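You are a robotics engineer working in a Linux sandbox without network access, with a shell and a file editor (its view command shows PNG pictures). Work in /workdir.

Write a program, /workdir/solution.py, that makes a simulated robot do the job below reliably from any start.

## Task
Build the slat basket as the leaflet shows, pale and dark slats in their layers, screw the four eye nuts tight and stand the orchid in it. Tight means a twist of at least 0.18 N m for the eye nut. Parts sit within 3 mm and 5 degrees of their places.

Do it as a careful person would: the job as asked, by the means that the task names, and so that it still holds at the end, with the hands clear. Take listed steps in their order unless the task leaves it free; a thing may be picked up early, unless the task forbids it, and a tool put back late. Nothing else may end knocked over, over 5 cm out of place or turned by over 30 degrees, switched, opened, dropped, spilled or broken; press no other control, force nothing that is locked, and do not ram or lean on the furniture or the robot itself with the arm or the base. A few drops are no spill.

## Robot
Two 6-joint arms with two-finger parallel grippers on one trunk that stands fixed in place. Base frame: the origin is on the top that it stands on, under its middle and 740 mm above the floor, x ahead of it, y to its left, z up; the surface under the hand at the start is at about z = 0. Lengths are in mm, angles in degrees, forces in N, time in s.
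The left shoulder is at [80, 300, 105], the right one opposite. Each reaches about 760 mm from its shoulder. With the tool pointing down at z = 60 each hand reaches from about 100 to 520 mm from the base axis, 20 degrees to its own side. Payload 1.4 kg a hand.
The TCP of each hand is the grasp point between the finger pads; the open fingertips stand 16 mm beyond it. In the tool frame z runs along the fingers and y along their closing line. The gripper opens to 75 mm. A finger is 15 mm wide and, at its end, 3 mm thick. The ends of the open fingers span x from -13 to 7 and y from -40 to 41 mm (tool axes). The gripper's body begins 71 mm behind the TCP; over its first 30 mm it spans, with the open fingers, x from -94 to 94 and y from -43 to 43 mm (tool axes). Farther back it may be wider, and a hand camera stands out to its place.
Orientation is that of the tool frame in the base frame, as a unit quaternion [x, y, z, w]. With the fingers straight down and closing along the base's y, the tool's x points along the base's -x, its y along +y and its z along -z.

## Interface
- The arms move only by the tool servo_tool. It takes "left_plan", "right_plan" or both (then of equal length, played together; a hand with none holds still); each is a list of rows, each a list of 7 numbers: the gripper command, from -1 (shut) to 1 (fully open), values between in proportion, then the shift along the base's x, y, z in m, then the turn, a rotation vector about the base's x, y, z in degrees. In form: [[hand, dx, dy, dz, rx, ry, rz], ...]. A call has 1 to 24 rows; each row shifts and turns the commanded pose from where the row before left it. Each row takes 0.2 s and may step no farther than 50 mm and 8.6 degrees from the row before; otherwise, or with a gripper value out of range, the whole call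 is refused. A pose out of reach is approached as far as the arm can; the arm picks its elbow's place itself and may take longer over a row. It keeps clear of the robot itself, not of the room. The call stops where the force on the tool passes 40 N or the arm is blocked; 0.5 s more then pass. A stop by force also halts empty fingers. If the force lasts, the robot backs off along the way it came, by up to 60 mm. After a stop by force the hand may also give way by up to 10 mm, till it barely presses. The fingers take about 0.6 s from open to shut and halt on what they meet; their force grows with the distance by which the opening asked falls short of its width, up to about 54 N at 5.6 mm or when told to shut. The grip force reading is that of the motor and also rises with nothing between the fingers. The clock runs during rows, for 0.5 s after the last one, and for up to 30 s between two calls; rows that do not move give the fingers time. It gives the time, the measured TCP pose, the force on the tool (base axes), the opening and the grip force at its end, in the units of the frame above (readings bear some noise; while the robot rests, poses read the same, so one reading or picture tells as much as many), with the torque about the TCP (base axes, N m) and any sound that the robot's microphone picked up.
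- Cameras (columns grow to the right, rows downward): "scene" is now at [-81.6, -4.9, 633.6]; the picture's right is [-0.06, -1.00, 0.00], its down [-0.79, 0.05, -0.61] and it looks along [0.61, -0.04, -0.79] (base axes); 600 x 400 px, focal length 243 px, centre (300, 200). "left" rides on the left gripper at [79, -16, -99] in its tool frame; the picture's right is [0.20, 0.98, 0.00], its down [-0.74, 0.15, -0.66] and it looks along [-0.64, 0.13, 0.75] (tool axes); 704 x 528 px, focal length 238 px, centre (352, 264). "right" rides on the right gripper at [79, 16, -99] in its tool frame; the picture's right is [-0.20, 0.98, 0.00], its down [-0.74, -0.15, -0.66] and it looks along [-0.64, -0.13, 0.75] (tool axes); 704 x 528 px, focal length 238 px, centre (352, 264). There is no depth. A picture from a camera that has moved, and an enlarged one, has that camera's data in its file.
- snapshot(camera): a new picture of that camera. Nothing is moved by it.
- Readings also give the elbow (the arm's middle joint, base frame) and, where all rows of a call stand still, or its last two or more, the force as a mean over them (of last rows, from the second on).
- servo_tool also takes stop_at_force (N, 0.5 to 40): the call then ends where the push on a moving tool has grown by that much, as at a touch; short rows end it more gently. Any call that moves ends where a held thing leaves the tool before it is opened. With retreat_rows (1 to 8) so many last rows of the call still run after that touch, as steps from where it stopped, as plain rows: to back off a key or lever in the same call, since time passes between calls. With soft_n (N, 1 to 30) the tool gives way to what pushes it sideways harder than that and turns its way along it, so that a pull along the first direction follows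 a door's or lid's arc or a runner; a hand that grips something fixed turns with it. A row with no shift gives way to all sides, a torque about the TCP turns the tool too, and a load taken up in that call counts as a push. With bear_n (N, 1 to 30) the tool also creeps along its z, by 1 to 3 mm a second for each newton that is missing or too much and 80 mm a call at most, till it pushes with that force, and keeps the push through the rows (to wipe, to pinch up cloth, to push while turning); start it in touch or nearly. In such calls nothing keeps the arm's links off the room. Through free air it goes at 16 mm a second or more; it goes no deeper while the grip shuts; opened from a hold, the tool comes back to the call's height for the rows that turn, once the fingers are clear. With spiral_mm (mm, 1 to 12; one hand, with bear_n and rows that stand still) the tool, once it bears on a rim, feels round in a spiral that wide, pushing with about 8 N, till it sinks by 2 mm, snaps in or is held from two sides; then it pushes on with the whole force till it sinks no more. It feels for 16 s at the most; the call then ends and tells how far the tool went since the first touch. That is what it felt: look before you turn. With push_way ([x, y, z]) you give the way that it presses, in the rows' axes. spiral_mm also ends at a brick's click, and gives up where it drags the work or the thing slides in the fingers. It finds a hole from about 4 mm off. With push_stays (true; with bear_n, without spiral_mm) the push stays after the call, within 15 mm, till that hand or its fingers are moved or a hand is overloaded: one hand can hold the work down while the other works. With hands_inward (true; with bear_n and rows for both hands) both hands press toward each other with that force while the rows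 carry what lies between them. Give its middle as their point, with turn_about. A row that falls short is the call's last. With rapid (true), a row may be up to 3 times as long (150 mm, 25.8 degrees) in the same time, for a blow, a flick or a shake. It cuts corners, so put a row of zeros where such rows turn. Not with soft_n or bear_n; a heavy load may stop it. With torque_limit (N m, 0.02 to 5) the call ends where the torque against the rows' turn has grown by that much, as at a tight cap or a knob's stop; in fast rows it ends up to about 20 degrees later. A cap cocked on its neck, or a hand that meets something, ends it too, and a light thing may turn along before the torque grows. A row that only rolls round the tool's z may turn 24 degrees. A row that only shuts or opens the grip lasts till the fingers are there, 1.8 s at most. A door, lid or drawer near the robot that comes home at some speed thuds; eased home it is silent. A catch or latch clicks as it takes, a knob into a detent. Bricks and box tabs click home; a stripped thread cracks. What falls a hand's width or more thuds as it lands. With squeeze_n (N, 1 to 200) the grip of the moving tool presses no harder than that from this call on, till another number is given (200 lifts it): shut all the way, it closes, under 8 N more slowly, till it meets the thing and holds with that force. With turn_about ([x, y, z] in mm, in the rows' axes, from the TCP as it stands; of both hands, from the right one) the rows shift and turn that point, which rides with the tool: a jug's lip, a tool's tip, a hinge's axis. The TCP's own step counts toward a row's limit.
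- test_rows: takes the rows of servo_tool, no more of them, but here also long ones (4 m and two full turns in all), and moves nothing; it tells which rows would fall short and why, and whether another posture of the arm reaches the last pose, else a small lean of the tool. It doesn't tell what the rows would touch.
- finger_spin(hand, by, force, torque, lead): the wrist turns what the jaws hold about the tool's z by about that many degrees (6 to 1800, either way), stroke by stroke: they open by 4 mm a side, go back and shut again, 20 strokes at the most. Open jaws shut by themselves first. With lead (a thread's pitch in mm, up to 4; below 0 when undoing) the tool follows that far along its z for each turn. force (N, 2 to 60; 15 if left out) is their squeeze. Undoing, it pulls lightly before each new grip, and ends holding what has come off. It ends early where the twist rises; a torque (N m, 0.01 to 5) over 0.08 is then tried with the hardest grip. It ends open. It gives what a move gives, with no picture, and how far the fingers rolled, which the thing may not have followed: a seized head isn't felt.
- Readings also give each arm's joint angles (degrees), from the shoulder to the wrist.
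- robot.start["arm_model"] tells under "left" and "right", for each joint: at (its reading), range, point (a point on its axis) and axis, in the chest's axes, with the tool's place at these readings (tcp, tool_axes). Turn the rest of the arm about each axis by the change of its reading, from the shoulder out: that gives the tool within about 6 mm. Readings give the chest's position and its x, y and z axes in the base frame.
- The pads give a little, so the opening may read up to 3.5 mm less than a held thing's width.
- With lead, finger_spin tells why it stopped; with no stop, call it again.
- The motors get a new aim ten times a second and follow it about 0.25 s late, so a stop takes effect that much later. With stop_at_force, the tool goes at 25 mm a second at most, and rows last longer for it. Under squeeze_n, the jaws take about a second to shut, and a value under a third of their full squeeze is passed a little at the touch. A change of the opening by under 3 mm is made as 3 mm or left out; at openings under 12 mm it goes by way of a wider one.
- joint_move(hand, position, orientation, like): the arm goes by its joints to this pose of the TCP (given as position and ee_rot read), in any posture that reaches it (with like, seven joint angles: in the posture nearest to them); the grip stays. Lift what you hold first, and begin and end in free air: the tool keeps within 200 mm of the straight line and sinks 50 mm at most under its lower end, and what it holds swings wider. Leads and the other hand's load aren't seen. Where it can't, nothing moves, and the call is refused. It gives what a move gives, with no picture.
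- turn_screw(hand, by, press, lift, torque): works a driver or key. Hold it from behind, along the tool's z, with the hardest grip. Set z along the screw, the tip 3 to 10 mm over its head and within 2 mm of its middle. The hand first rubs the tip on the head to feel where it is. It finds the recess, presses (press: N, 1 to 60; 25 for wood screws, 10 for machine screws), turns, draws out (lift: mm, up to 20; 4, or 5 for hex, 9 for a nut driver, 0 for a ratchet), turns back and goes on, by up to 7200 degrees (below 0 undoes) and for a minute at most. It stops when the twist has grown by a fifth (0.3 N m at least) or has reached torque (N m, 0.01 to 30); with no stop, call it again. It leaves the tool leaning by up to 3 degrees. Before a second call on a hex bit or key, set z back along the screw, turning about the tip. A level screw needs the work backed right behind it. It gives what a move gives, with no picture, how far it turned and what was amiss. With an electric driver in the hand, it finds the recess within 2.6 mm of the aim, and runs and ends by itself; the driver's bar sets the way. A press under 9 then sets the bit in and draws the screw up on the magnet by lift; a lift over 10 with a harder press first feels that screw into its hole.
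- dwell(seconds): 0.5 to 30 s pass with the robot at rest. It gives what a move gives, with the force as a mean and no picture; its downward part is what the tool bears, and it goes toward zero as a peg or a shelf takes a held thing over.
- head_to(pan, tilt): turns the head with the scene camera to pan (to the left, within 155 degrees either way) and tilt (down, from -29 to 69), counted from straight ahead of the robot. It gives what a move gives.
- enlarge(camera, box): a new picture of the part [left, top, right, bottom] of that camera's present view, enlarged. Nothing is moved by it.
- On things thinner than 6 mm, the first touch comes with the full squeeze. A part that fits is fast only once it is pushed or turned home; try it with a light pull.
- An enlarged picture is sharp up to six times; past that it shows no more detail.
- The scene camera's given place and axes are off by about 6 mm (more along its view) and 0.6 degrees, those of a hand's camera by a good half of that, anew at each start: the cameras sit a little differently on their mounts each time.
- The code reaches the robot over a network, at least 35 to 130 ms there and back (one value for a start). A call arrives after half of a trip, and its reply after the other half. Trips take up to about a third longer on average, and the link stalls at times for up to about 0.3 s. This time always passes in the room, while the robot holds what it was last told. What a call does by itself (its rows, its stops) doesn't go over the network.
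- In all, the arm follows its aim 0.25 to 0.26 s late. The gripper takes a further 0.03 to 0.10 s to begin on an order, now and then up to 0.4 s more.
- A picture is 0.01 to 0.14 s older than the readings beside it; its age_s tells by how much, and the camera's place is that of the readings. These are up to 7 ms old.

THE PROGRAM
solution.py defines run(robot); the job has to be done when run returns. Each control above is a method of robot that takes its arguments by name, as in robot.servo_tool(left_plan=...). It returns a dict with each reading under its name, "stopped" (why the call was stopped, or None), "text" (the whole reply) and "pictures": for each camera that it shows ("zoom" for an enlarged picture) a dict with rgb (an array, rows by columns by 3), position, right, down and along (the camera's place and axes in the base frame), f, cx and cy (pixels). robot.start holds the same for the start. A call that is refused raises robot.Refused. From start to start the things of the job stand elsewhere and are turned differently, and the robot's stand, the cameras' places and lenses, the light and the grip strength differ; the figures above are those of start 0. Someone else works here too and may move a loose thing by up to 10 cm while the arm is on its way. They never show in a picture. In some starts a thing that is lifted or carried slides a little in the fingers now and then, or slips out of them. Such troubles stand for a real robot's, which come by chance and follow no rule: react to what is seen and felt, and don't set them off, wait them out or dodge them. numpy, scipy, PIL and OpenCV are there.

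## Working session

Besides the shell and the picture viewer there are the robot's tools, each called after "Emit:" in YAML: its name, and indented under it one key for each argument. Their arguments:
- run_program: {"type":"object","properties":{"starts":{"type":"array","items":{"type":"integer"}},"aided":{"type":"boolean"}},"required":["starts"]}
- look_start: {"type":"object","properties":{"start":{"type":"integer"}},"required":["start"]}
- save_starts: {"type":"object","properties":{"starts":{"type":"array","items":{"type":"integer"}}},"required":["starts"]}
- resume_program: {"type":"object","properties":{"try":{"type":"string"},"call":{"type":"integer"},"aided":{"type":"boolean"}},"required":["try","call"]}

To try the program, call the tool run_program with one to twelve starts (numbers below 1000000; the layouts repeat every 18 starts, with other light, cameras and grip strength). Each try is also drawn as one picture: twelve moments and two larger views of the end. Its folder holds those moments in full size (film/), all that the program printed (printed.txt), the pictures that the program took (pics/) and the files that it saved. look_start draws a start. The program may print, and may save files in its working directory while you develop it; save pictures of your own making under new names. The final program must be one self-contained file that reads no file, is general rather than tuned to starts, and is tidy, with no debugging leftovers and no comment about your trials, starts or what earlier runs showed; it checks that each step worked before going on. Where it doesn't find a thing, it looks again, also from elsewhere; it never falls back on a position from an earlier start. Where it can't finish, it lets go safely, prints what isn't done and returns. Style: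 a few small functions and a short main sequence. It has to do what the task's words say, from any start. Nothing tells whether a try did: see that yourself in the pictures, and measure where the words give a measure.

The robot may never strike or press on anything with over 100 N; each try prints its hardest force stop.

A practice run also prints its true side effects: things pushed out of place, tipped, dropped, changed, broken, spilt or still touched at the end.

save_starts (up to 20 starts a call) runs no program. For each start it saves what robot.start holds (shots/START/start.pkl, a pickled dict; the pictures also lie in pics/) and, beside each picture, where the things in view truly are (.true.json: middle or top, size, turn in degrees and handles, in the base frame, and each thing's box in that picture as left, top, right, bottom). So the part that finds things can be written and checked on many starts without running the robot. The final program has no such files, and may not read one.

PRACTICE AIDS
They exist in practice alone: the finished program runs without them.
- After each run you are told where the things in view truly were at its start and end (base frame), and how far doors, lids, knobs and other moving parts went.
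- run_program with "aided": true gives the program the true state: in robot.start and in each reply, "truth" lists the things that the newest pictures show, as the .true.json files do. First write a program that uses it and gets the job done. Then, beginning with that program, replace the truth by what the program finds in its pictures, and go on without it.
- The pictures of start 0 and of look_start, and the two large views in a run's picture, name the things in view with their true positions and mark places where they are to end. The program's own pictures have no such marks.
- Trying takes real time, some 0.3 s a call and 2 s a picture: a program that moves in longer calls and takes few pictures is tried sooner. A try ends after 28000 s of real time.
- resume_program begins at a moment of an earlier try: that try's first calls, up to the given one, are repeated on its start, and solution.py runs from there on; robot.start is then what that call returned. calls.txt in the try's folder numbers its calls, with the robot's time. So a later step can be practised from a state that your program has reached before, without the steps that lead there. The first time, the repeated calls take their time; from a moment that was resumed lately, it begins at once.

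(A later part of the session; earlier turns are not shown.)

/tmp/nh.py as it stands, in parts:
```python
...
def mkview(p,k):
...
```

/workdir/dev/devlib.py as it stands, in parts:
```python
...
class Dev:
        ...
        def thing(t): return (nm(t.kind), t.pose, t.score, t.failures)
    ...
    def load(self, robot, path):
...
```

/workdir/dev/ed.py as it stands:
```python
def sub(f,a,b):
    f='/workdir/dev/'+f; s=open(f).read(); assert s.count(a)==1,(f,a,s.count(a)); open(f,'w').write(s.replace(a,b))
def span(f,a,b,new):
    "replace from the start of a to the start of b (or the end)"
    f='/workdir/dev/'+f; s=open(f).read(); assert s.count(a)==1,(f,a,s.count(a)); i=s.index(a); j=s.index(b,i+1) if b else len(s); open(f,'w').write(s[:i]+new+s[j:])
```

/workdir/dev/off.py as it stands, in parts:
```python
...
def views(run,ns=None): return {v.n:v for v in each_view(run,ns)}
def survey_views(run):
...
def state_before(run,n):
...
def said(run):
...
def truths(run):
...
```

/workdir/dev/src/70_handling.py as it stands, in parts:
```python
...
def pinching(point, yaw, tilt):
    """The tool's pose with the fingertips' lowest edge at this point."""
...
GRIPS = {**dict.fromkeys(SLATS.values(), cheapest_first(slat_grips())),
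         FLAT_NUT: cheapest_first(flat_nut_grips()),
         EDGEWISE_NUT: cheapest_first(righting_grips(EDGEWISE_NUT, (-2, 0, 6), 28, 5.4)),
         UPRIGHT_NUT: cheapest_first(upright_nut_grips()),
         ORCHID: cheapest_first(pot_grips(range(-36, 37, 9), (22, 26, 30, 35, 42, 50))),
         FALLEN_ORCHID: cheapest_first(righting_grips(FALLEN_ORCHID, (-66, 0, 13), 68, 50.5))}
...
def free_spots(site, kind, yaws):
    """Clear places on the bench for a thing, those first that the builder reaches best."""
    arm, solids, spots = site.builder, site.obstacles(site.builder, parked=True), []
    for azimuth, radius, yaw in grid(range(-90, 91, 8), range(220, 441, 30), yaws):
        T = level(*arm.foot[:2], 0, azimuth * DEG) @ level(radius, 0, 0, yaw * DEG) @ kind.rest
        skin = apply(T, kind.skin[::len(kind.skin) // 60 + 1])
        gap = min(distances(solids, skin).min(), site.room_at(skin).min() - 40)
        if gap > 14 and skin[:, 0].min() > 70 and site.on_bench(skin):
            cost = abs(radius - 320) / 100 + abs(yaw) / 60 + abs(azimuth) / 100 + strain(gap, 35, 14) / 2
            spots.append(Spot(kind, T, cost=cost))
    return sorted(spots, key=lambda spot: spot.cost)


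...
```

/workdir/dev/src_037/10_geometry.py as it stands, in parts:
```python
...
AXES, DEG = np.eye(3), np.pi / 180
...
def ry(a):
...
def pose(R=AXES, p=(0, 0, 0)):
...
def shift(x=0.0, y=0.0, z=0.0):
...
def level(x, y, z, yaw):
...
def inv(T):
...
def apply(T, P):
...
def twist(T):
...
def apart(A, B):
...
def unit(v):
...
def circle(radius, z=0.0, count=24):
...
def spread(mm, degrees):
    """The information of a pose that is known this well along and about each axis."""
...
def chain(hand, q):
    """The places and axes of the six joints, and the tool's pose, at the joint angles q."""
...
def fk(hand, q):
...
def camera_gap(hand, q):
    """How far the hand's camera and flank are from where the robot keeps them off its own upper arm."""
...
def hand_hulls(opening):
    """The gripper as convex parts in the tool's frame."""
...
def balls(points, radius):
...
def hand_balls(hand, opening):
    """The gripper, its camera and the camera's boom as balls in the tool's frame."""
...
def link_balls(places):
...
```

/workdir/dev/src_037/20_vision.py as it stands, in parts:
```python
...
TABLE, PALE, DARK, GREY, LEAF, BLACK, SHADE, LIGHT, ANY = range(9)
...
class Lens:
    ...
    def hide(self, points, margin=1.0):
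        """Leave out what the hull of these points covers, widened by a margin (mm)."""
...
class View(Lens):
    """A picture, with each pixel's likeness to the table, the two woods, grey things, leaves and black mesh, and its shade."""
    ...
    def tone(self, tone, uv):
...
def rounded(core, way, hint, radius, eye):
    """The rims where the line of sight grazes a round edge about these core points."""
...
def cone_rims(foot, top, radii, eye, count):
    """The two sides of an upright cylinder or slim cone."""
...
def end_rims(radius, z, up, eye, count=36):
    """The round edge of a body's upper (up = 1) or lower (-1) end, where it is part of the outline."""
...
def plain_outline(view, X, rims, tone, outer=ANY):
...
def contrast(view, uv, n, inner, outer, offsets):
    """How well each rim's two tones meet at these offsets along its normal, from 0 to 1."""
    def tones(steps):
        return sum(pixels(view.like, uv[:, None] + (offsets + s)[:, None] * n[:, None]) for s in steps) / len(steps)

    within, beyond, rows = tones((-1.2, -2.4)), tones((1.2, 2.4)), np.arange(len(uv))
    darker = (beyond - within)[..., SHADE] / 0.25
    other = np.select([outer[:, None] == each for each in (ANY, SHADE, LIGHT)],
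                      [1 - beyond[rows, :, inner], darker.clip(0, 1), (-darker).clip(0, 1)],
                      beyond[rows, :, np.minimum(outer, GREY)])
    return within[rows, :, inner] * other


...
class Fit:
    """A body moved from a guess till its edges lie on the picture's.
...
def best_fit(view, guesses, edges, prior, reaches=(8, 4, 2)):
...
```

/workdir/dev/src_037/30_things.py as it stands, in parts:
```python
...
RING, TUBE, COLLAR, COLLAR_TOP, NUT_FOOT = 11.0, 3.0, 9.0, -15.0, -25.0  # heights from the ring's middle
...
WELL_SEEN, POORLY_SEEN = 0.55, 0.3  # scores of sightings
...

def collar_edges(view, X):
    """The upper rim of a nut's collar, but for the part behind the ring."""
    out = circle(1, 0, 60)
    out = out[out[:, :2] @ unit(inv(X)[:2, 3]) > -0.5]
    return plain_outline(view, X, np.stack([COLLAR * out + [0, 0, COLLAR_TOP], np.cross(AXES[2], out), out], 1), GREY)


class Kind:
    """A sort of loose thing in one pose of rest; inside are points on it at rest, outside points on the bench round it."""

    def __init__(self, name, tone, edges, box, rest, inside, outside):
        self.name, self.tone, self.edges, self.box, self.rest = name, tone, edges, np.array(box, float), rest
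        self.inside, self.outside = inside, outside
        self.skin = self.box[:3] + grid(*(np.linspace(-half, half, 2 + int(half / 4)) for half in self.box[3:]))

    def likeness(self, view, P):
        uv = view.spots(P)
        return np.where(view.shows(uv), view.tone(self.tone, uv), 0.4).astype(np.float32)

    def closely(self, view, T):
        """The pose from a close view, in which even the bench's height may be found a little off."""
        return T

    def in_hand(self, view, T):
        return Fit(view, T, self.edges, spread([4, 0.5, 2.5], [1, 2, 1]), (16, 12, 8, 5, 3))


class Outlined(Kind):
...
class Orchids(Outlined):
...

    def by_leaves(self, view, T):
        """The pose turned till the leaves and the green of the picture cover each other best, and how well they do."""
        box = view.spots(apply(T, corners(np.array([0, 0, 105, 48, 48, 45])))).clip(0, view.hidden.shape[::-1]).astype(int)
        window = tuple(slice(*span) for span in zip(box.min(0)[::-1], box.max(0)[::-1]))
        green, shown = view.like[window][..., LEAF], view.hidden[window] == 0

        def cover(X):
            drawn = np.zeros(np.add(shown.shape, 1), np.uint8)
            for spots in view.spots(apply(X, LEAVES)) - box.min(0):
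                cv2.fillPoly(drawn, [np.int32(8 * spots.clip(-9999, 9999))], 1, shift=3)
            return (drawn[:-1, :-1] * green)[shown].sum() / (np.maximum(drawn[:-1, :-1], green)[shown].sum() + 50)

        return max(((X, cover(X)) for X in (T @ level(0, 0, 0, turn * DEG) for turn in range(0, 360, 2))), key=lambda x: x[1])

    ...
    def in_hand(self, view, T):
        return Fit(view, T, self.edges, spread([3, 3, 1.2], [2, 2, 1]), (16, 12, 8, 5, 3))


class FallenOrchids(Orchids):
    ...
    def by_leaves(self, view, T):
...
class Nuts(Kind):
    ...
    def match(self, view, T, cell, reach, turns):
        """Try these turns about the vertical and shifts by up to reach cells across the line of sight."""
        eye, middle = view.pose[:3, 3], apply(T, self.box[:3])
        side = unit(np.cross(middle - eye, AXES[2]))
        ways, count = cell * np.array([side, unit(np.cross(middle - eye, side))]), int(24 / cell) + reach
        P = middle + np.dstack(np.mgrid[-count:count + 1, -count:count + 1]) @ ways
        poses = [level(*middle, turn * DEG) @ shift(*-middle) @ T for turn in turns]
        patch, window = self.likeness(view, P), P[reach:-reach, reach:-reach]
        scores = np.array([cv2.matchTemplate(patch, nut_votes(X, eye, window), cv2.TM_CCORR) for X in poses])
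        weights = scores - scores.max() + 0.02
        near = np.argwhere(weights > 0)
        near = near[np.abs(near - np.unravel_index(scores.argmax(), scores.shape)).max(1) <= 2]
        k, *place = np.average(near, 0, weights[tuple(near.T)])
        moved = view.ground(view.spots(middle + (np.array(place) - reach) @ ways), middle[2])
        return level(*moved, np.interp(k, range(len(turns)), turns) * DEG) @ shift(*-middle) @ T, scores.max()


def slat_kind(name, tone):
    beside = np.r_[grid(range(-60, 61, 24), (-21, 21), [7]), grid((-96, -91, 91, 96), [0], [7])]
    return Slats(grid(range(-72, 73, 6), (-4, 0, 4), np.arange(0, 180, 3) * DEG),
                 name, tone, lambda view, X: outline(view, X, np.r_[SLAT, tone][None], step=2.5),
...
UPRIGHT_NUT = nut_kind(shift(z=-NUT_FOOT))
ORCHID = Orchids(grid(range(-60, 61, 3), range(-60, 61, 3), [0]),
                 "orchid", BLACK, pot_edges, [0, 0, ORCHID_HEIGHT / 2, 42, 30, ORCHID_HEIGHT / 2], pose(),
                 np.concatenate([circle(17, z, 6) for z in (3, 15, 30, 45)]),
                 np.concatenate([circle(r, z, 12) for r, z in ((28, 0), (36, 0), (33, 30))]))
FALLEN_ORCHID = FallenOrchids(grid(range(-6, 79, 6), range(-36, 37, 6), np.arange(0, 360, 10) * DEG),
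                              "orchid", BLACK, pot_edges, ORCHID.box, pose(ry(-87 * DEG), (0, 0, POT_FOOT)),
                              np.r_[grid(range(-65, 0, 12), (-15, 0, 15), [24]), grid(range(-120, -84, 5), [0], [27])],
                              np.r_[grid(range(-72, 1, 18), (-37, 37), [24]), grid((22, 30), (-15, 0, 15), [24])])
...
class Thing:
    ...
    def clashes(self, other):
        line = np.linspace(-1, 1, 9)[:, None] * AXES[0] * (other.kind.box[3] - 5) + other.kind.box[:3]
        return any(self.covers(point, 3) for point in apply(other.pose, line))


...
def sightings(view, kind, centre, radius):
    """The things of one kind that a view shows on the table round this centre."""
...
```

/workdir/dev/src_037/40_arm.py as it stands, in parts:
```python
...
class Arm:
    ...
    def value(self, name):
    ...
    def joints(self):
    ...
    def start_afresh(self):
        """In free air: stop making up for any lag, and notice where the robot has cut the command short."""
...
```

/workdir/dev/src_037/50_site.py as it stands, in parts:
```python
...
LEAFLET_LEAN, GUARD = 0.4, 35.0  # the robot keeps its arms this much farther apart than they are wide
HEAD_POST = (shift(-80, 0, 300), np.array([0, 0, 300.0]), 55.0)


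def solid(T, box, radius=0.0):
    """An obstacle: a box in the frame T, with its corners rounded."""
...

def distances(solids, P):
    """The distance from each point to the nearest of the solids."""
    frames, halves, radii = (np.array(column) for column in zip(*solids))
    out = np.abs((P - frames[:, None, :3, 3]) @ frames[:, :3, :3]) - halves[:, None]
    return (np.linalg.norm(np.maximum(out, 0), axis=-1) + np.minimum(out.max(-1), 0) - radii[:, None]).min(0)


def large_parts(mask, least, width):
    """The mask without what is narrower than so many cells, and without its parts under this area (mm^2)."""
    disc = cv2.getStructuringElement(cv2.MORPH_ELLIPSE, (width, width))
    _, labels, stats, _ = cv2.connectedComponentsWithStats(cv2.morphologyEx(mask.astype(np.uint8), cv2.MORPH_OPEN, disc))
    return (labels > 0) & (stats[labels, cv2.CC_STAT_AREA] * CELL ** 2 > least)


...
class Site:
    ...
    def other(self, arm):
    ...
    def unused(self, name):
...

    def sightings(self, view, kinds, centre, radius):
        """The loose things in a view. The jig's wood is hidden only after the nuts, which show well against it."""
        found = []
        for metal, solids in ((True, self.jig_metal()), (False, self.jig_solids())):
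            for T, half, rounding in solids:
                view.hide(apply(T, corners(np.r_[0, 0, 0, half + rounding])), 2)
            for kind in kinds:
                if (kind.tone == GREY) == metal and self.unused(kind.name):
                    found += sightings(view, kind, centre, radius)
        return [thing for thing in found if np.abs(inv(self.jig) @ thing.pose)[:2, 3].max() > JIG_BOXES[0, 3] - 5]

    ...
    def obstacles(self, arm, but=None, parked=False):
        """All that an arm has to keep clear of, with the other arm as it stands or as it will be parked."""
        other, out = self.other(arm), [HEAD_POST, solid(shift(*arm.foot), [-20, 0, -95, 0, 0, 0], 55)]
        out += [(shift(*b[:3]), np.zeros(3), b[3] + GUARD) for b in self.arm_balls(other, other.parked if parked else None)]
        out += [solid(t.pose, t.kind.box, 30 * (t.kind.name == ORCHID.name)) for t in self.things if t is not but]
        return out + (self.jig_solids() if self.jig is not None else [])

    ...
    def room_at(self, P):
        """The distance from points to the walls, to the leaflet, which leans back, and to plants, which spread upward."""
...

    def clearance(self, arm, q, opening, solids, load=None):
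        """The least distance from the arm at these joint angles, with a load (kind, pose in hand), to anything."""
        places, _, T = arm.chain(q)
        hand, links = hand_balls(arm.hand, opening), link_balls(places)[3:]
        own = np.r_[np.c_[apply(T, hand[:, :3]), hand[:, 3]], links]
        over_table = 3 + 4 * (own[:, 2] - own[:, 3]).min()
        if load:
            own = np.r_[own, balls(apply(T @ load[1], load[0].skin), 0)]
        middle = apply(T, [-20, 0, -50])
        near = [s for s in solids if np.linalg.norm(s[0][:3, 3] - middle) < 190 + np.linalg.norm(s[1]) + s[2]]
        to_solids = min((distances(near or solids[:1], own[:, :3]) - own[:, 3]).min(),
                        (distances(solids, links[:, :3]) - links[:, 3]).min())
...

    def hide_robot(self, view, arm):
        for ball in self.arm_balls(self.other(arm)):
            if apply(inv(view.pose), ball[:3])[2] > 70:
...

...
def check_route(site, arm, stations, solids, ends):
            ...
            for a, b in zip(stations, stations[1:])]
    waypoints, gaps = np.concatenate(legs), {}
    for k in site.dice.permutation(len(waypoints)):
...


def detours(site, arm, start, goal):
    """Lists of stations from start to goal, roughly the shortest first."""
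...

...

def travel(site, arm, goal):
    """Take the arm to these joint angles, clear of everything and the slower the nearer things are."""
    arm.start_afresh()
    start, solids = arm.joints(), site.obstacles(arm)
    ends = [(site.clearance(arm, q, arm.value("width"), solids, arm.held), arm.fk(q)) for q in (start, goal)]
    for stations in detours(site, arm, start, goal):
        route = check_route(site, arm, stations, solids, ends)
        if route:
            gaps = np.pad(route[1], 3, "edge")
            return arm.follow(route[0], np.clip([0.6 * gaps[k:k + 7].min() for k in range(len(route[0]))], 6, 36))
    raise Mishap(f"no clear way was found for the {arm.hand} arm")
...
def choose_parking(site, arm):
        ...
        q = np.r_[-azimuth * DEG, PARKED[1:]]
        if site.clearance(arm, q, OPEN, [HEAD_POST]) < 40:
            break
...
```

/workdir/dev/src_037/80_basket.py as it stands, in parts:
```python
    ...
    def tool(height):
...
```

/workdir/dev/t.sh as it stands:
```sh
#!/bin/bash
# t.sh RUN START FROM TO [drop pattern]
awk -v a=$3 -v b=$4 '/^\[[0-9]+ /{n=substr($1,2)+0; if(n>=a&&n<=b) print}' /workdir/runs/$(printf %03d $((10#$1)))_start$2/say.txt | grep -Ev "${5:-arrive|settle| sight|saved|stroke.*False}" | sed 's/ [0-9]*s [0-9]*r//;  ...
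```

View /tmp/m.png

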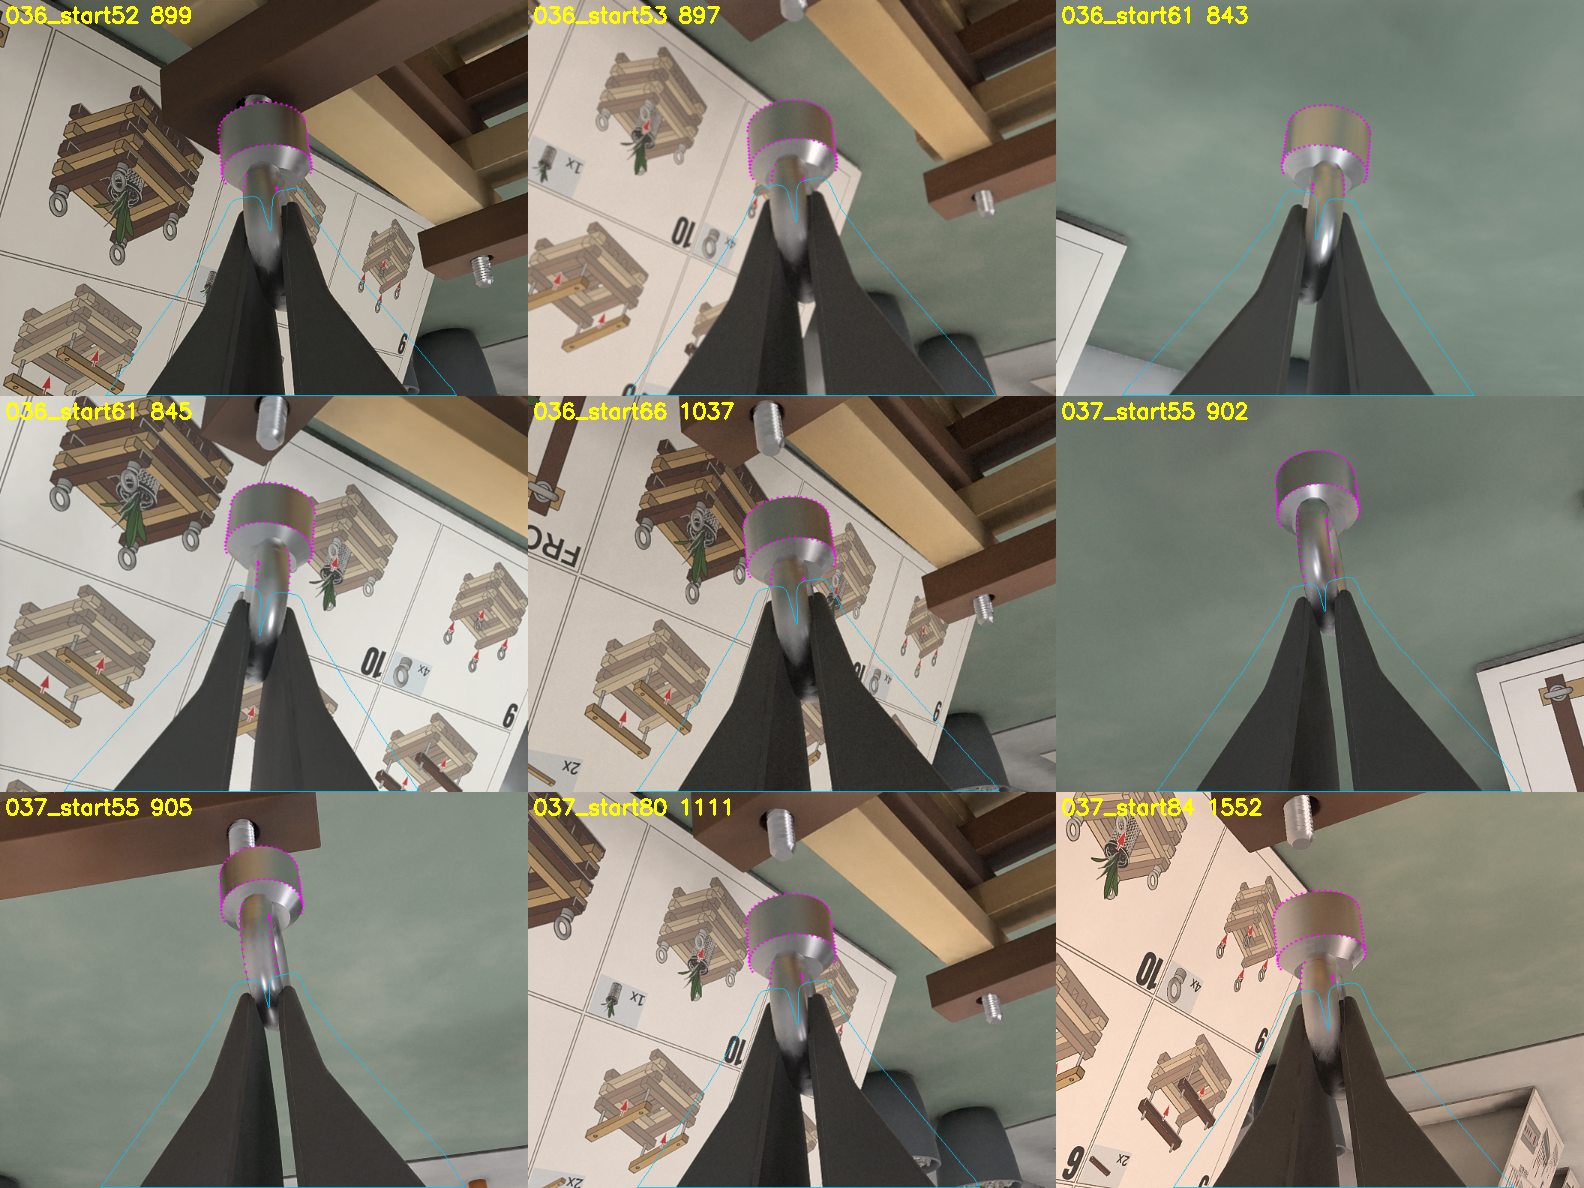

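```bash
cd /workdir/dev; cat > /tmp/a.py <<'E'
import sys; sys.path.insert(0,'/tmp'); from nh import *; import nh
V=[(c,[mkview(p,k) for p,k in c['pics'][:2]]) for c in C[::2] if len(c['pics'])>1 and c['ns'][0]!=902]
F=[0,0,NUT_FOOT]
def trial(zu,zf,r,rings,pit=2):
    def edges(view,X):
        eye,out=inv(X)[:3,3],circle(1,0,48); out=out[out[:,:2]@unit(eye[:2])>-0.3]
        ring=circle(1,0,48)[:,[0,2,1]]; ring=ring[(ring@unit(eye)>0.2)]
        rims=[np.stack([r*out+[0,0,zu],np.cross(AXES[2],out),out],1),cone_rims((0,0,NUT_FOOT+1),(0,0,COLLAR_TOP-1),(r,r),eye,10),end_rims(r,zf,-1,eye,48)]
        if rings: rims+=[rounded(RING*ring,np.cross(AXES[1],ring),s*AXES[1],TUBE,eye) for s in(-1,1)]
        return plain_outline(view,X,np.concatenate(rims),ANY)
    out=[]
    for c,vs in V:
        T0=inv(pinching((-2,0,-6),0,c['tilt'])); row=[]
        old=Fit(vs[0],vs[0].tool@T0,collar_edges,spread([4,.5,2.5],[1,2,1]),(16,12,8,5,3)); So=inv(vs[0].tool)@old.pose
        row+=list(apply(inv(T0)@So,F)-F)
        for v in vs:
            f=max((Fit(v,v.tool@T0@shift(x,0,-z),edges,spread([4,.5,2.5],[1,pit,1]),(10,8,5,3,2)) for x,z in((1,0),(1,3))),key=lambda f:f.share); D=inv(T0)@inv(v.tool)@f.pose
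            row+=[*(apply(D,F)-F),twist(D)[4]/DEG,f.share]
        out.append(row)
    o=np.array(out); print(zu,zf,r,rings,pit,'old',o[:,:3].mean(0),o[:,:3].std(0),'new1',o[:,3:8].mean(0),o[:,3:7].std(0),'1-old sd',(o[:,3:6]-o[:,:3]).std(0),'2-1',(o[:,8:12]-o[:,3:7]).mean(0),(o[:,8:12]-o[:,3:7]).std(0))
for a in ((-15,-25,9,1),(-15.5,-25,9,1),(-15,-24.5,9,1),(-15,-24.2,9,1),(-15,-24.3,9,0),(-15,-24.3,9,1,.5)): trial(*a)
E
python3 /tmp/a.py
```

```text
-15 -25 9 1 2 old [ 1.43 -0.07 -0.97] [1.01 0.23 0.84] new1 [ 2.03 -0.15 -0.53 -2.73  0.87] [0.92 0.25 0.81 0.36] 1-old sd [0.35 0.09 0.33] 2-1 [-0.17  0.06 -0.06  0.11] [0.77 0.15 0.75 0.62]
-15.5 -25 9 1 2 old [ 1.43 -0.07 -0.97] [1.01 0.23 0.84] new1 [ 1.62 -0.11 -0.36 -0.53  0.87] [0.95 0.24 0.81 0.28] 1-old sd [0.19 0.06 0.17] 2-1 [-0.14  0.06 -0.1   0.06] [0.52 0.11 0.78 0.34]
-15 -24.5 9 1 2 old [ 1.43 -0.07 -0.97] [1.01 0.23 0.84] new1 [ 1.63 -0.12 -0.86 -0.54  0.89] [0.91 0.24 0.83 0.25] 1-old sd [0.22 0.06 0.2 ] 2-1 [-0.15  0.07 -0.05  0.03] [0.48 0.11 0.73 0.33]
-15 -24.2 9 1 2 old [ 1.43 -0.07 -0.97] [1.01 0.23 0.84] new1 [ 1.26 -0.07 -0.97  0.82  0.88] [0.94 0.25 0.86 0.31] 1-old sd [0.2  0.06 0.15] 2-1 [-0.34  0.08  0.09 -0.06] [0.48 0.14 0.68 0.44]
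-15 -24.3 9 0 2 old [ 1.43 -0.07 -0.97] [1.01 0.23 0.84] new1 [ 1.42 -0.1  -1.    0.51  0.92] [0.93 0.25 0.87 0.31] 1-old sd [0.2  0.06 0.16] 2-1 [-0.3   0.08  0.09 -0.12] [0.48 0.12 0.72 0.3 ]
-15 -24.3 9 1 0.5 old [ 1.43 -0.07 -0.97] [1.01 0.23 0.84] new1 [ 1.32 -0.07 -0.84  0.13  0.89] [0.93 0.24 0.85 0.08] 1-old sd [0.24 0.05 0.21] 2-1 [-0.27  0.08  0.03 -0.01] [0.47 0.12 0.72 0.11]
```

```bash
cd /workdir/dev; cat > /tmp/e.py <<'E'
from ed import *
# polarity-free edges
sub('src/20_vision.py','''    darker = (beyond - within)[..., SHADE] / 0.25
''','''    darker = (beyond - within)[..., SHADE] / 0.25
    if (inner == ANY).all():
        return np.abs(darker).clip(0, 1)
''')
sub('src/20_vision.py','''"""How well each rim's two tones meet at these offsets along its normal, from 0 to 1."""''',
'''"""How well each rim's two tones meet at these offsets along its normal, from 0 to 1. A mirror has any tone."""''')
span('src/30_things.py','def collar_edges','class Kind','''def collar_edges(view, X):
    """The sides of a nut's collar, its bevelled foot, and its upper rim but for the part behind the ring."""
    eye, out = inv(X)[:3, 3], circle(1, 0, 48)
    out = out[out[:, :2] @ unit(eye[:2]) > -0.3]
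    return plain_outline(view, X, np.r_[cone_rims((0, 0, NUT_FOOT + 1), (0, 0, COLLAR_TOP - 1), (COLLAR, COLLAR), eye, 10),
                                        end_rims(COLLAR, NUT_FOOT + 0.6, -1, eye, 48),
                                        np.stack([COLLAR * out + [0, 0, COLLAR_TOP], np.cross(AXES[2], out), out], 1)], ANY)


''')
sub('src/30_things.py','''
    def in_hand(self, view, T):
        return Fit(view, T, self.edges, spread([4, 0.5, 2.5], [1, 2, 1]), (16, 12, 8, 5, 3))
''','')
sub('src/30_things.py','''        return Fit(view, T, self.edges, spread([3, 3, 1.2], [2, 2, 1]), (16, 12, 8, 5, 3))
''','''        guesses = [T @ shift(z=-slid) for slid in (0, 4, 8)]
        return best_fit(view, guesses, self.edges, spread([3, 3, 1.2], [2, 2, 1]), (16, 12, 8, 5, 3))
''')
sub('src/30_things.py','''        return level(*moved, np.interp(k, range(len(turns)), turns) * DEG) @ shift(*-middle) @ T, scores.max()
''','''        return level(*moved, np.interp(k, range(len(turns)), turns) * DEG) @ shift(*-middle) @ T, scores.max()

    def in_hand(self, view, T):
        guesses = [T @ shift(z=-slid) for slid in range(0, 14, 2)]
        return best_fit(view, guesses, self.edges, spread([3, 0.5, 2.5], [1, 1.5, 1]), (12, 8, 5, 3, 2))
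''')
sub('src/30_things.py','''        line = np.linspace(-1, 1, 9)[:, None] * AXES[0] * (other.kind.box[3] - 5) + other.kind.box[:3]
''','''        middle, half = other.kind.box.reshape(2, 3)
        line = middle + np.linspace(-1, 1, 9)[:, None] * AXES[half.argmax()] * (half.max() - 10)
''')
E
PYTHONPATH=. python3 /tmp/e.py; cat > /tmp/a.py <<'E'
import sys; sys.path.insert(0,'/workdir/dev'); from off import *
import pickle
C=pickle.load(open('/tmp/nuts.pkl','rb'))
def mkview(p,k):
    p=dict(p,rgb=np.array(Image.open(p['file']).convert('RGB')));v=View(p,k['pose'],k['tint']);v.tool=k['tool']
    for hull in hand_hulls(k['width']): v.hide(apply(k['tool'],hull),k['margin'])
    return v
O=[]
for c in C:
    T0=inv(pinching((-2,0,-6),0,c['tilt'])); seat=T0; s=''; row=[]
    for i,(p,k) in enumerate(c['pics']):
        v=mkview(p,k); f=UPRIGHT_NUT.in_hand(v,v.tool@seat)
        new=inv(v.tool)@f.pose; d=twist(inv(seat)@new); s+=f' | {f.share:.2f} {d[0]:5.1f} {d[2]:5.1f} {d[4]/DEG:4.1f}'; row.append((f.share,d[0],d[2],d[4]/DEG))
        if f.share>.5: seat=new
    r=np.array(row)
    if r[:,0].min()<.7 or np.abs(r[1:,1:3]).max(initial=0)>1.3 or abs(r[0,2])>2.5: print(c['run'],c['ns'][0],len(c['touch']),s)
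    if len(r)==3: O.append(r)
print(np.mean(O,0),np.std(O,0))
# orchids
for run in sorted(glob.glob('/workdir/runs/03[67]_*')):
    run=os.path.basename(run); cur=None; ns=[]
    for n,l in said(run):
        if l.startswith('move'): cur=l if l.split()[1]=='orchid' and l.endswith('True') else None
        if l.startswith('walled'): cur=None
        if cur and l.startswith(' held'): ns.append((n,cur,vec(l)[0]))
    if not ns: continue
    V=views(run,[n for n,_,_ in ns]); out=''
    for n,cur,o in ns[:2]:
        tilt=float(cur.split(']')[-1].split()[0]); xz=vec(cur)[2]
        g=min(GRIPS[ORCHID],key=lambda g:np.abs(g.tool[[0,2],3]-xz).sum()); v=V[n]; T=v.tool@inv(g.tool)
        a=Fit(v,T,pot_edges,spread([3,3,1.2],[2,2,1]),(16,12,8,5,3)); b=ORCHID.in_hand(v,T); c=ORCHID.in_hand(v,T@shift(z=9))
        out+=f' | {a.share:.2f} {b.share:.2f} {twist(inv(a.pose)@b.pose)[:3].round(1)} {c.share:.2f} {twist(inv(a.pose)@c.pose)[:3].round(1)}'
    print(run,out)
E
python3 /tmp/a.py
```

```text
036_start50 746 2  | 0.90   0.8  -0.3  0.0 | 0.92   0.7  -2.7 -0.5 | 0.94  -0.6   0.2  1.5
036_start61 843 3  | 0.76   1.7  -1.3  0.1 | 0.89   0.5  -4.0 -0.2 | 0.94  -0.8  -0.1  1.8
036_start61 1059 4  | 0.65   2.3   2.1 -0.3 | 0.69  -0.3   0.3  0.1 | 0.85  -0.0  -0.1  1.1
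036_start62 958 2  | 0.85   0.7  -0.8 -0.3 | 0.99   0.3  -1.6 -0.5 | 0.89  -1.2   0.6  2.1
036_start65 828 2  | 0.96   1.7  -0.2 -0.3 | 0.94   1.6  -3.4  1.2 | 0.89  -0.0  -0.2  1.4
036_start65 992 2  | 0.96   1.6  -1.1 -0.0 | 0.93   1.6  -2.5  0.6 | 0.88  -0.8   0.3  2.3
036_start66 1035 15  | 0.88   2.1  -0.2  0.2 | 0.92  -0.1   0.0 -0.1 | 0.90   0.4  -2.1  2.1
037_start55 902 0  | 0.89   1.6 -14.1 -0.5 | 0.93   0.3  -0.4  0.2
037_start84 781 4  | 0.93   0.7  -1.7  0.2 | 0.94  -0.1  -2.2 -1.3 | 0.97  -0.1  -0.1  1.8
037_start84 1549 14  | 0.96   1.9  -1.5  0.5 | 0.79  -0.1   0.1  0.2 | 0.56   0.4  -2.7  0.2
[[ 0.92  1.36 -0.91 -0.04]
 [ 0.91 -0.07 -0.15  0.01]
 [ 0.9  -0.34 -0.01  1.34]] [[0.05 0.86 0.82 0.27]
 [0.07 0.5  0.9  0.27]
 [0.06 0.37 0.5  0.37]]
036_start51  | 0.98 1.00 [ 1.3 -0.9 -2. ] 0.98 [-0.3  0.1  0.3] | 1.00 1.00 [0. 0. 0.] 1.00 [-0.3  0.2  0.4]
036_start52  | 0.98 1.00 [ 2.8 -2.  -4. ] 0.98 [-0.2  0.2  0.3] | 0.98 1.00 [ 2.5 -1.7 -3.3] 0.98 [-0.2  0.1  0.3]
036_start54  | 0.98 1.00 [ 1.1 -0.6 -1.3] 1.00 [-1.1  0.6  1.2] | 0.90 1.00 [ 2.2 -0.9 -2.7] 0.96 [ 0.9 -0.3  5. ]
036_start61  | 1.00 1.00 [0. 0. 0.] 1.00 [-0.2  0.1  0.3] | 0.98 0.98 [0. 0. 0.] 0.98 [-0.2  0.1  0.3]
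036_start63  | 1.00 1.00 [0. 0. 0.] 1.00 [-0.2  0.1  0.3] | 1.00 1.00 [0. 0. 0.] 0.98 [-0.5  0.1  0.4]
036_start64  | 1.00 1.00 [0. 0. 0.] 1.00 [-0.2  0.2  0.2] | 1.00 1.00 [0. 0. 0.] 1.00 [-0.2  0.2  0.3]
036_start67  | 1.00 1.00 [0. 0. 0.] 1.00 [-0.2  0.1  0.2] | 1.00 1.00 [0. 0. 0.] 1.00 [-0.2  0.1  0.2]
037_start58  | 1.00 1.00 [0. 0. 0.] 1.00 [-0.2  0.2  0.3] | 0.96 0.96 [0. 0. 0.] 0.98 [-0.2  0.2  0.4]
037_start68  | 1.00 1.00 [0. 0. 0.] 1.00 [-1.1  0.7  1.3] | 0.92 0.98 [ 2.8 -1.7 -3.4] 0.96 [-0.3  0.2  6.7]
037_start80  | 1.00 1.00 [0. 0. 0.] 1.00 [-1.   0.8  1.5] | 0.98 1.00 [ 3.6 -2.3 -5.2] 0.96 [-0.3  0.2  0.3]
037_start84  | 1.00 1.00 [0. 0. 0.] 1.00 [-1.1  0.7  1.5] | 0.79 0.98 [ 3.9 -2.2 -5.2] 0.94 [ 2.3 -1.3  3.2]
```

```bash
cd /workdir/dev; cat > /tmp/e.py <<'E'
from ed import *
sub('src/30_things.py','''        guesses = [T @ shift(z=-slid) for slid in (0, 4, 8)]
        return best_fit(view, guesses, self.edges, spread([3, 3, 1.2], [2, 2, 1]), (16, 12, 8, 5, 3))
''','''        return Fit(view, T, self.edges, spread([3, 3, 1.2], [2, 2, 1]), (16, 12, 8, 5, 3))
''')
E
PYTHONPATH=. python3 /tmp/e.py; cat > /tmp/a.py <<'E'
import sys; sys.path.insert(0,'/workdir/dev'); from off import *
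for run in sys.argv[1:]:
    TR={}; last=None
    for n,tr in truths(run):
        for t in (tr['things'] if isinstance(tr,dict) else tr):
            if 'orchid' in t['name']: last=t
        TR[n]=last
    site=state_before(run,400); rows=[]
    for v in survey_views(run):
        t=TR[max(k for k in TR if k<=v.n)]
        if t is None: continue
        out=[]
        for kind in (ORCHID,FALLEN_ORCHID):
            for th in sightings(v,kind,v.pose[:2,3],700):
                c=apply(th.pose,th.kind.box[:3]); d=np.linalg.norm(c[:2]-t['centre'][:2])
                out.append(f"{'F' if kind is FALLEN_ORCHID else 'S'}{th.score:.2f}@{d:.0f}")
        if out: rows.append(f"{v.n}{'*' if t.get('tilt',0)>30 else ''}:"+','.join(out))
    print(run,' '.join(rows),flush=True)
E
(python3 /tmp/a.py 037_start83 037_start57 037_start80 > /tmp/o1 2>&1 &  python3 /tmp/a.py 037_start68 037_start84 037_start58 > /tmp/o2 2>&1; wait); cat /tmp/o1 /tmp/o2
```

```text
037_start83 110:S0.90@14,S0.80@14,S0.90@14,F1.02@38 115:S0.94@10,S0.70@9 117:S0.86@9,S0.86@9 119:S0.89@11,F0.56@76 129:S0.90@9,S0.84@9,S0.84@9 465:S0.93@14,S0.87@13,S0.93@14,F0.99@36 470:S0.94@11,S0.87@10,S0.77@11 472:S0.78@9,S0.77@9,F0.63@54 474:S0.90@10,S0.76@11,F0.60@71 484:S0.89@9,S0.86@9,S0.86@9,F0.91@49 488:F0.69@49 599:S0.95@14,S0.63@10,F0.86@34 603:S0.90@13,S0.80@12,S0.91@13,F1.01@39 606:S0.88@11,S0.82@10,S0.88@10,F0.93@48 610:S0.89@8,S0.78@9,F0.69@60 619:S0.91@8,S0.77@8,S0.69@8 654:S0.94@13,S0.58@21,F1.02@37 658:S0.83@11,S0.83@11,F0.82@38 661:S0.56@10 663:S0.91@9,S0.70@9 665:S0.94@9,S0.94@9,S0.57@14,F0.55@60 667:S0.91@10,S0.66@11,S0.86@10,F0.64@68 677:S0.89@9,S0.84@9,S0.84@9 712:S0.90@10,S0.77@9,S0.78@9,F0.93@38 719:F0.64@47 721:S0.92@9,S0.58@8 723:S0.82@10,S0.82@10 725:S0.89@9,S0.70@10,F0.62@66 735:S0.90@9,S0.77@9,S0.86@9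 770:S0.93@12,S0.85@11,F0.93@37 774:S0.91@13,S0.81@12,S0.86@13,F1.02@39 777:S0.88@9,S0.81@8,S0.87@8,F0.91@48 781:S0.93@9,S0.93@9,F0.64@50 783:S0.90@9,S0.78@9,F0.91@51 793:S0.89@10,S0.83@10,S0.72@10 828:S0.93@9,S0.75@7,S0.88@8,F1.01@39 832:S0.85@14,S0.77@14 835:S0.79@10,S0.77@10,F0.78@49 837:S0.91@9 839:S0.58@14,S0.88@10,F0.57@61 841:S0.90@10,S0.74@10,S0.88@10,F0.63@68 851:S0.88@10,S0.80@9,S0.74@9
037_start57 113:S0.95@3,S0.81@2,F1.02@41 117:S0.96@6,F0.84@44 119:S0.85@4,F0.99@42 121:S1.00@6,F0.82@44 376:S0.95@3,S0.93@2,F0.94@42 380:S0.94@7,F0.82@43 384:S0.97@7,F0.86@43 466:S0.93@5,F1.07@41 470:S0.96@7,F0.83@43 474:S0.96@7,F0.86@43 482:S0.98@3,S0.98@3 629:S0.94@5,S0.62@8,F1.07@41 633:S0.98@6,F0.85@44 635:S0.73@1,F0.89@44 637:S0.94@7,F0.87@44 645:S0.98@2,S0.97@1,F0.92@43 1041:S0.94@5,S0.84@3,F1.03@41 1045:S0.97@6,F0.84@43 1049:S0.99@8,F0.89@43 1084:F0.55@1077 1113:S0.96@3,S0.96@3,F0.96@41 1117:S0.96@5,F0.85@45 1119:S0.89@7,F1.05@41 1121:S0.95@7,F0.82@43 1123:S0.89@7,F0.79@43 1643*:F0.76@1101 1678*:F0.82@7 1680*:F0.78@9,F0.71@9 1750*:F0.83@2 1756*:F0.92@2 1833*:F0.95@3 1843*:F0.74@2,F0.57@21 1876*:F0.61@907 1905*:F0.82@8 1911*:F0.99@2
037_start80 113:S0.89@7,S0.89@7,S0.89@7,F0.70@48 119:S0.89@10,S0.73@10,F0.73@54 125:S0.89@13,F0.77@60 228:S0.85@8,S0.85@8,F0.69@49 234:S0.85@9,S0.70@9,F0.72@52 240:S0.90@12,F0.77@59 694:S0.80@10,F0.89@38 697:S0.80@8,S0.80@8,F0.63@49 703:S0.91@9,F0.89@50 709:S0.91@11,F0.74@59
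037_start68 106:S0.85@12,S0.85@13,S0.68@13,F1.07@49 110:S0.59@13,F0.59@21 113:S0.95@13,F1.03@59 115:S0.95@13,S0.81@13,F0.85@60 117:S0.93@15,F0.81@63 119:S0.96@16,F0.62@4 129:S0.94@14,F1.07@58 133:S0.98@15,F0.91@58 348:S0.80@12,S0.80@12,F0.97@46 352:S0.88@15,S0.88@15,F1.07@49 356:S0.92@15,S0.59@33,F1.06@50 359:S0.85@14,F0.90@58 361:S0.97@15,F0.79@61 363:S0.94@15 365:S0.71@14 375:S0.93@15,F1.07@60 377:S0.89@15,F0.83@61 379:S0.96@15 455:S0.91@13,S0.91@13,S0.55@29,F1.07@47 458:S0.72@13 460:S0.96@14,F0.83@61 462:S0.97@13,F0.75@62 464:S0.96@14 474:S0.93@15,F1.06@59 478:S0.97@15,F0.92@57 540:S0.81@15,S0.81@15,S0.58@19,F0.85@45 544:S0.88@13,S0.88@13,S0.66@13,F1.00@48 548:S0.93@15,S0.59@24,F0.93@50 551:S0.90@15,F0.57@179 553:S0.97@15 555:S0.93@14 557:S0.74@15 567:S0.91@13,F1.08@57 569:S0.91@13,F0.74@58 571:S0.95@15,F0.98@58 663:S0.80@12,S0.76@12 667:S0.88@15,S0.76@14,F0.57@13 671:S0.92@15,S0.71@16,F1.07@49 674:S0.95@14,S0.58@27,F1.04@59 676:S0.97@14,S0.59@23,F0.74@71 678:S0.91@14,F0.79@63 680:S0.95@17 690:S0.92@15,F1.06@58,F0.56@186 692:S0.83@13,F0.89@59 694:S0.96@15,F0.97@58 787:S0.84@15,S0.72@15,S0.64@14,F1.02@45 796:S0.96@13,S0.66@19,F0.76@59 798:S0.98@13,F0.78@62 800:S0.96@15,F0.58@13 810:S0.94@14 1182:S0.58@14 1186:S0.89@14,S0.89@14,S0.70@15,F1.03@48 1189:S0.90@15,F0.94@60 1191:S0.96@14,F0.78@60 1193:S0.95@14,F0.80@63 1195:S0.96@15 1205:S0.91@14,F0.98@58 1209:S0.97@17,F0.91@59 1428:F0.56@46 1432:S0.74@15,S0.67@25 1435:S0.72@13 1437:S0.96@14,F0.81@60 1439:S0.95@14,F0.80@62 1441:S0.95@16 1451:S0.91@13,F1.08@58 1455:S0.95@14,F0.89@57 1505*:F0.74@9
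037_start84 88:F0.63@694 102:S0.91@10,F0.76@29 106:S0.95@9,F1.05@34 110:S0.67@8,F0.89@35 113:S0.76@6,S0.75@5,F0.85@39 115:S0.94@5,F0.78@48 117:S0.86@4,S0.86@4,F0.81@50 119:S0.72@5 129:S0.70@6,F0.57@36 133:S0.85@6 717:S0.96@5,F1.02@39 725:S0.96@8,F0.95@34 728:S0.72@7,S0.67@6,F0.71@37 730:S0.92@4,F0.86@47 732:S0.85@5 746:S0.90@5,S0.88@4,F0.63@72 748:S0.83@7,F0.82@41 754:F0.59@698 974:S0.91@12,F0.83@33 978:S0.96@9,F1.05@35 982:S0.96@7,F1.01@37 985:S0.80@7,F0.83@42 987:S0.92@4,S0.86@4,F0.83@47 989:S0.87@6,S0.85@6,S0.85@6,F0.83@50 991:S0.83@4 1001:S0.80@5,F0.82@42 1005:S0.86@8 1068:F0.55@693 1082:S0.85@7,F0.76@35 1086:S0.95@9,F1.05@35 1090:S0.96@11,F1.05@35 1095:S0.94@4,S0.89@4,F0.82@47 1097:S0.91@6,S0.91@6,S0.91@6,F0.83@49 1099:S0.76@5,S0.76@5 1109:S0.79@4,F0.79@42 1113:S0.84@5 1153:S0.92@10,F0.77@32 1157:S0.96@7,F1.05@40 1161:S0.96@8,F0.98@37 1166:S0.92@6,F0.85@46 1168:S0.89@5,S0.89@5,F0.81@49 1170:S0.77@4 1180:S0.75@4,F0.72@38 1184:S0.91@6
037_start58 115:S0.75@10,S0.75@10,F0.74@40 117:S0.96@11,F0.87@40 121:S0.91@12,S0.91@12,F0.82@42 129:S0.96@10,F0.85@35 808:S0.90@11,S0.90@11,F0.98@35 812:S0.96@10,F0.91@40 816:S0.94@13,F0.85@41 824:S0.90@11
```

```bash
cd /workdir/dev; cat > /tmp/e.py <<'E'
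from ed import *
# fallen orchid
sub('src/30_things.py','''    def by_leaves(self, view, T):
        return T, super().by_leaves(view, T)[1]
''','''    def by_leaves(self, view, T):
        return T, super().by_leaves(view, T)[1]

    def find(self, view, spot):
        """A standing orchid can look like this too, so the sighting is made to count for less than one of that."""
        T, score = super().find(view, spot)
        return T, min(score, WELL_SEEN + score / 20)
''')
sub('src/50_site.py','''    def sightings(self, view, kinds, centre, radius):
''','''    def is_sought(self, kind):
        stands = any(thing.kind is ORCHID and thing.score >= WELL_SEEN for thing in self.things)
        return self.unused(kind.name) and not (kind is FALLEN_ORCHID and stands)

    def sightings(self, view, kinds, centre, radius):
''')
sub('src/50_site.py','''== metal and self.unused(kind.name):''','''== metal and self.is_sought(kind):''')
# trunk
sub('src/50_site.py','''HEAD_POST = (shift(-80, 0, 300), np.array([0, 0, 300.0]), 55.0)
''','''TRUNK = [(shift(z=30), np.array([0, 0, 30.0]), 55.0), (pose(ry(-13.8 * DEG), (-65, 0, 335)), np.array([0, 0, 273.0]), 55.0)]
''')
sub('src/50_site.py','[HEAD_POST, solid(','[*TRUNK, solid(')
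sub('src/50_site.py','OPEN, [HEAD_POST])','OPEN, TRUNK)')
# gaps per obstacle
span('src/50_site.py','def distances(solids, P):','def large_parts','''def distances(solids, spheres):
    """The distance from each of the solids to the nearest of these balls."""
    frames, halves, radii = (np.array(column) for column in zip(*solids))
    out = np.abs((spheres[:, :3] - frames[:, None, :3, 3]) @ frames[:, :3, :3]) - halves[:, None]
    return (np.linalg.norm(np.maximum(out, 0), axis=-1) + np.minimum(out.max(-1), 0) - spheres[:, 3]).min(1) - radii


''')
span('src/50_site.py','    def clearance(self, arm, q, opening, solids, load=None):','    def hide_robot','''    def gaps(self, arm, q, opening, solids, load=None):
        """How far the arm at these joint angles, with a load (kind, pose in hand), is from the room, itself and each solid."""
        places, _, T = arm.chain(q)
        hand, links = hand_balls(arm.hand, opening), link_balls(places)[3:]
        own = np.r_[np.c_[apply(T, hand[:, :3]), hand[:, 3]], links]
        over_table = 3 + 4 * (own[:, 2] - own[:, 3]).min()
        if load:
            own = np.r_[own, balls(apply(T @ load[1], load[0].skin), 0)]
        middle, to_solids = apply(T, [-20, 0, -50]), distances(solids, links)
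        near = [k for k, s in enumerate(solids) if np.linalg.norm(s[0][:3, 3] - middle) < 190 + np.linalg.norm(s[1]) + s[2]]
        if near:
            to_solids[near] = distances([solids[k] for k in near], own)
        return np.r_[over_table, (self.room_at(own[:, :3]) - own[:, 3]).min(), arm.camera_gap(q), to_solids]

    def clearance(self, arm, q, opening, solids):
        return self.gaps(arm, q, opening, solids).min()

''')
sub('src/70_handling.py','distances(solids, skin).min()','distances(solids, balls(skin, 0)).min()')
span('src/50_site.py','    waypoints, gaps = np.concatenate(legs), {}','def detours','''    waypoints = np.concatenate(legs)
    least = np.zeros(len(waypoints))
    for k in site.dice.permutation(len(waypoints)):
        gaps, T = site.gaps(arm, waypoints[k], arm.value("width"), solids, arm.held), arm.fk(waypoints[k])
        needed = np.min([granted - 1.5 + 0.12 * apart(T, end) for granted, end in ends], 0)
        if (gaps < np.minimum(needed, 22)).any():
            return None
        least[k] = gaps.min()
    return waypoints, least


''')
sub('src/50_site.py','''    """Take the arm to these joint angles, clear of everything and the slower the nearer things are."""
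    arm.start_afresh()
    start, solids = arm.joints(), site.obstacles(arm)
    ends = [(site.clearance(arm, q, arm.value("width"), solids, arm.held), arm.fk(q)) for q in (start, goal)]
''','''    """Take the arm to these joint angles, clear of everything and the slower the nearer things are.

    Near the way's ends it may be as close to things as it is there."""
    arm.start_afresh()
    start, solids, ends = arm.joints(), site.obstacles(arm), []
    for q in (start, goal):
        gaps = site.gaps(arm, q, arm.value("width"), solids, arm.held)
        ends.append((np.minimum(gaps, max(gaps.min(), 5)), arm.fk(q)))
''')
E
PYTHONPATH=. python3 /tmp/e.py; python3 mk.py; cat > /tmp/a.py <<'E'
import sys; sys.path.insert(0,'/workdir/dev'); from off import *
for run,ns in (('037_start56',(334,335)),('037_start57',(1101,1357))):
    for n,name,kw,r in log(run):
        if n in ns and name=='servo_tool':
            k=[k for k in kw if 'plan' in k][0]; print(run,n,len(kw[k]),r['stopped'],r[k[:-5]+'_joint angles'],[l for l in r['text'].split('\n') if 'reach' in l or 'row' in l])
E
python3 /tmp/a.py; W=200 ./t.sh 37 57 1095 1110 'saved'
```

```text
2215 lines
037_start56 334 6 None [47.0, 25.2, 0.0, 96.6, 50.8, 104.4, 43.7] []
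037_start56 335 3 None [46.8, 25.2, 0.0, 96.7, 50.6, 104.1, 43.3] []
037_start57 1101 6 None [17.1, 7.8, 0.0, 60.2, 80.6, 88.5, -8.6] []
037_start57 1357 6 None [1.9, 15.4, 0.0, 76.3, 72.7, 72.6, -46.2] []
```

```bash
cd /workdir/dev; grep "joint 4 at" /workdir/runs/037_*/say.txt | cut -c1-70; cat > /tmp/a.py <<'E'
import sys; sys.path.insert(0,'/workdir/dev'); from off import *
for run in ('037_start56','037_start57'):
    prev=None
    for n,name,kw,r in log(run):
        if name=='servo_tool' and 'out of reach' in r['text']:
            k=[k for k in kw if 'plan' in k][0]; print(run,n,len(kw[k]),r['stopped'],r[k[:-5]+'_joint angles'],round(r['time']-prev,1),[l for l in r['text'].split('\n') if 'reach' in l or 'row' in l])
        prev=r.get('time',prev)
E
python3 /tmp/a.py
```

```text
/workdir/runs/037_start56/say.txt:[118 155s 246r] stop right ['right h
/workdir/runs/037_start56/say.txt:[510 893s 1184r] stop right ['right 
/workdir/runs/037_start56/say.txt:[547 988s 1390r] stop right ['right 
/workdir/runs/037_start56/say.txt:[548 989s 1391r] stop right ['right 
/workdir/runs/037_start56/say.txt:[729 1420s 2247r] stop right ['right
/workdir/runs/037_start56/say.txt:[730 1421s 2247r] stop right ['right
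/workdir/runs/037_start56/say.txt:[1077 2330s 3926r] stop right ['righ
/workdir/runs/037_start57/say.txt:[336 574s 651r] stop right ['right h
/workdir/runs/037_start57/say.txt:[337 576s 652r] stop right ['right h
037_start56 118 7 None [-44.9, -10.2, 0.0, 91.9, 87.4, 90.6, -1.3] 3.2 ['right hand out of reach, approached as far as the arm can: row 5 (row 5: joint 4 at its end (1 is at the shoulder); short by 11.0 mm and 2.0 degrees)']
037_start56 510 24 None [49.3, -9.2, 0.0, 86.4, 87.4, 88.4, -3.3] 4.8 ['right hand out of reach, approached as far as the arm can: row 18 (row 18: joint 4 at its end (1 is at the shoulder); short by 9.0 mm and 1.0 degrees)']
037_start56 547 9 None [-16.7, -15.7, 0.0, 98.8, 87.5, 90.5, -1.6] 1.8 ['right hand out of reach, approached as far as the arm can: row 6 (row 6: joint 4 at its end (1 is at the shoulder); short by 10.0 mm and 3.0 degrees)']
037_start56 548 6 None [-40.3, -15.8, 0.0, 96.1, 87.8, 91.4, -0.6] 1.5 ['right hand out of reach, approached as far as the arm can: row 4 (row 4: joint 4 at its end (1 is at the shoulder); short by 12.0 mm and 3.0 degrees)']
037_start56 729 7 None [-41.7, -13.7, 0.0, 98.4, 87.3, 90.6, -0.7] 5.5 ['right hand out of reach, approached as far as the arm can: row 6 (row 6: joint 4 at its end (1 is at the shoulder); short by 11.0 mm and 2.0 degrees)']
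037_start56 730 3 None [-47.9, -15.1, 0.0, 96.0, 87.7, 91.1, -1.8] 1.1 ['right hand out of reach, approached as far as the arm can: row 2 (row 2: joint 4 at its end (1 is at the shoulder); short by 11.0 mm and 2.0 degrees)']
037_start56 1077 7 None [-96.0, -14.1, 0.0, 98.6, 88.0, 89.6, -1.9] 3.5 ['right hand out of reach, approached as far as the arm can: row 6 (row 6: joint 4 at its end (1 is at the shoulder); short by 11.0 mm and 2.0 degrees)']
037_start57 336 7 None [7.4, 28.4, 0.0, 62.4, 87.7, 50.7, -80.9] 1.0 ['right hand out of reach, approached as far as the arm can: row 2 (row 2: joint 4 at its end (1 is at the shoulder); short by 4.0 mm and 1.0 degrees)']
037_start57 337 8 None [7.7, 28.2, 0.0, 62.4, 87.7, 50.9, -80.7] 1.3 ['right hand out of reach, approached as far as the arm can: row 2 (row 2: joint 4 at its end (1 is at the shoulder); short by 6.0 mm and 0.0 degrees)']
```

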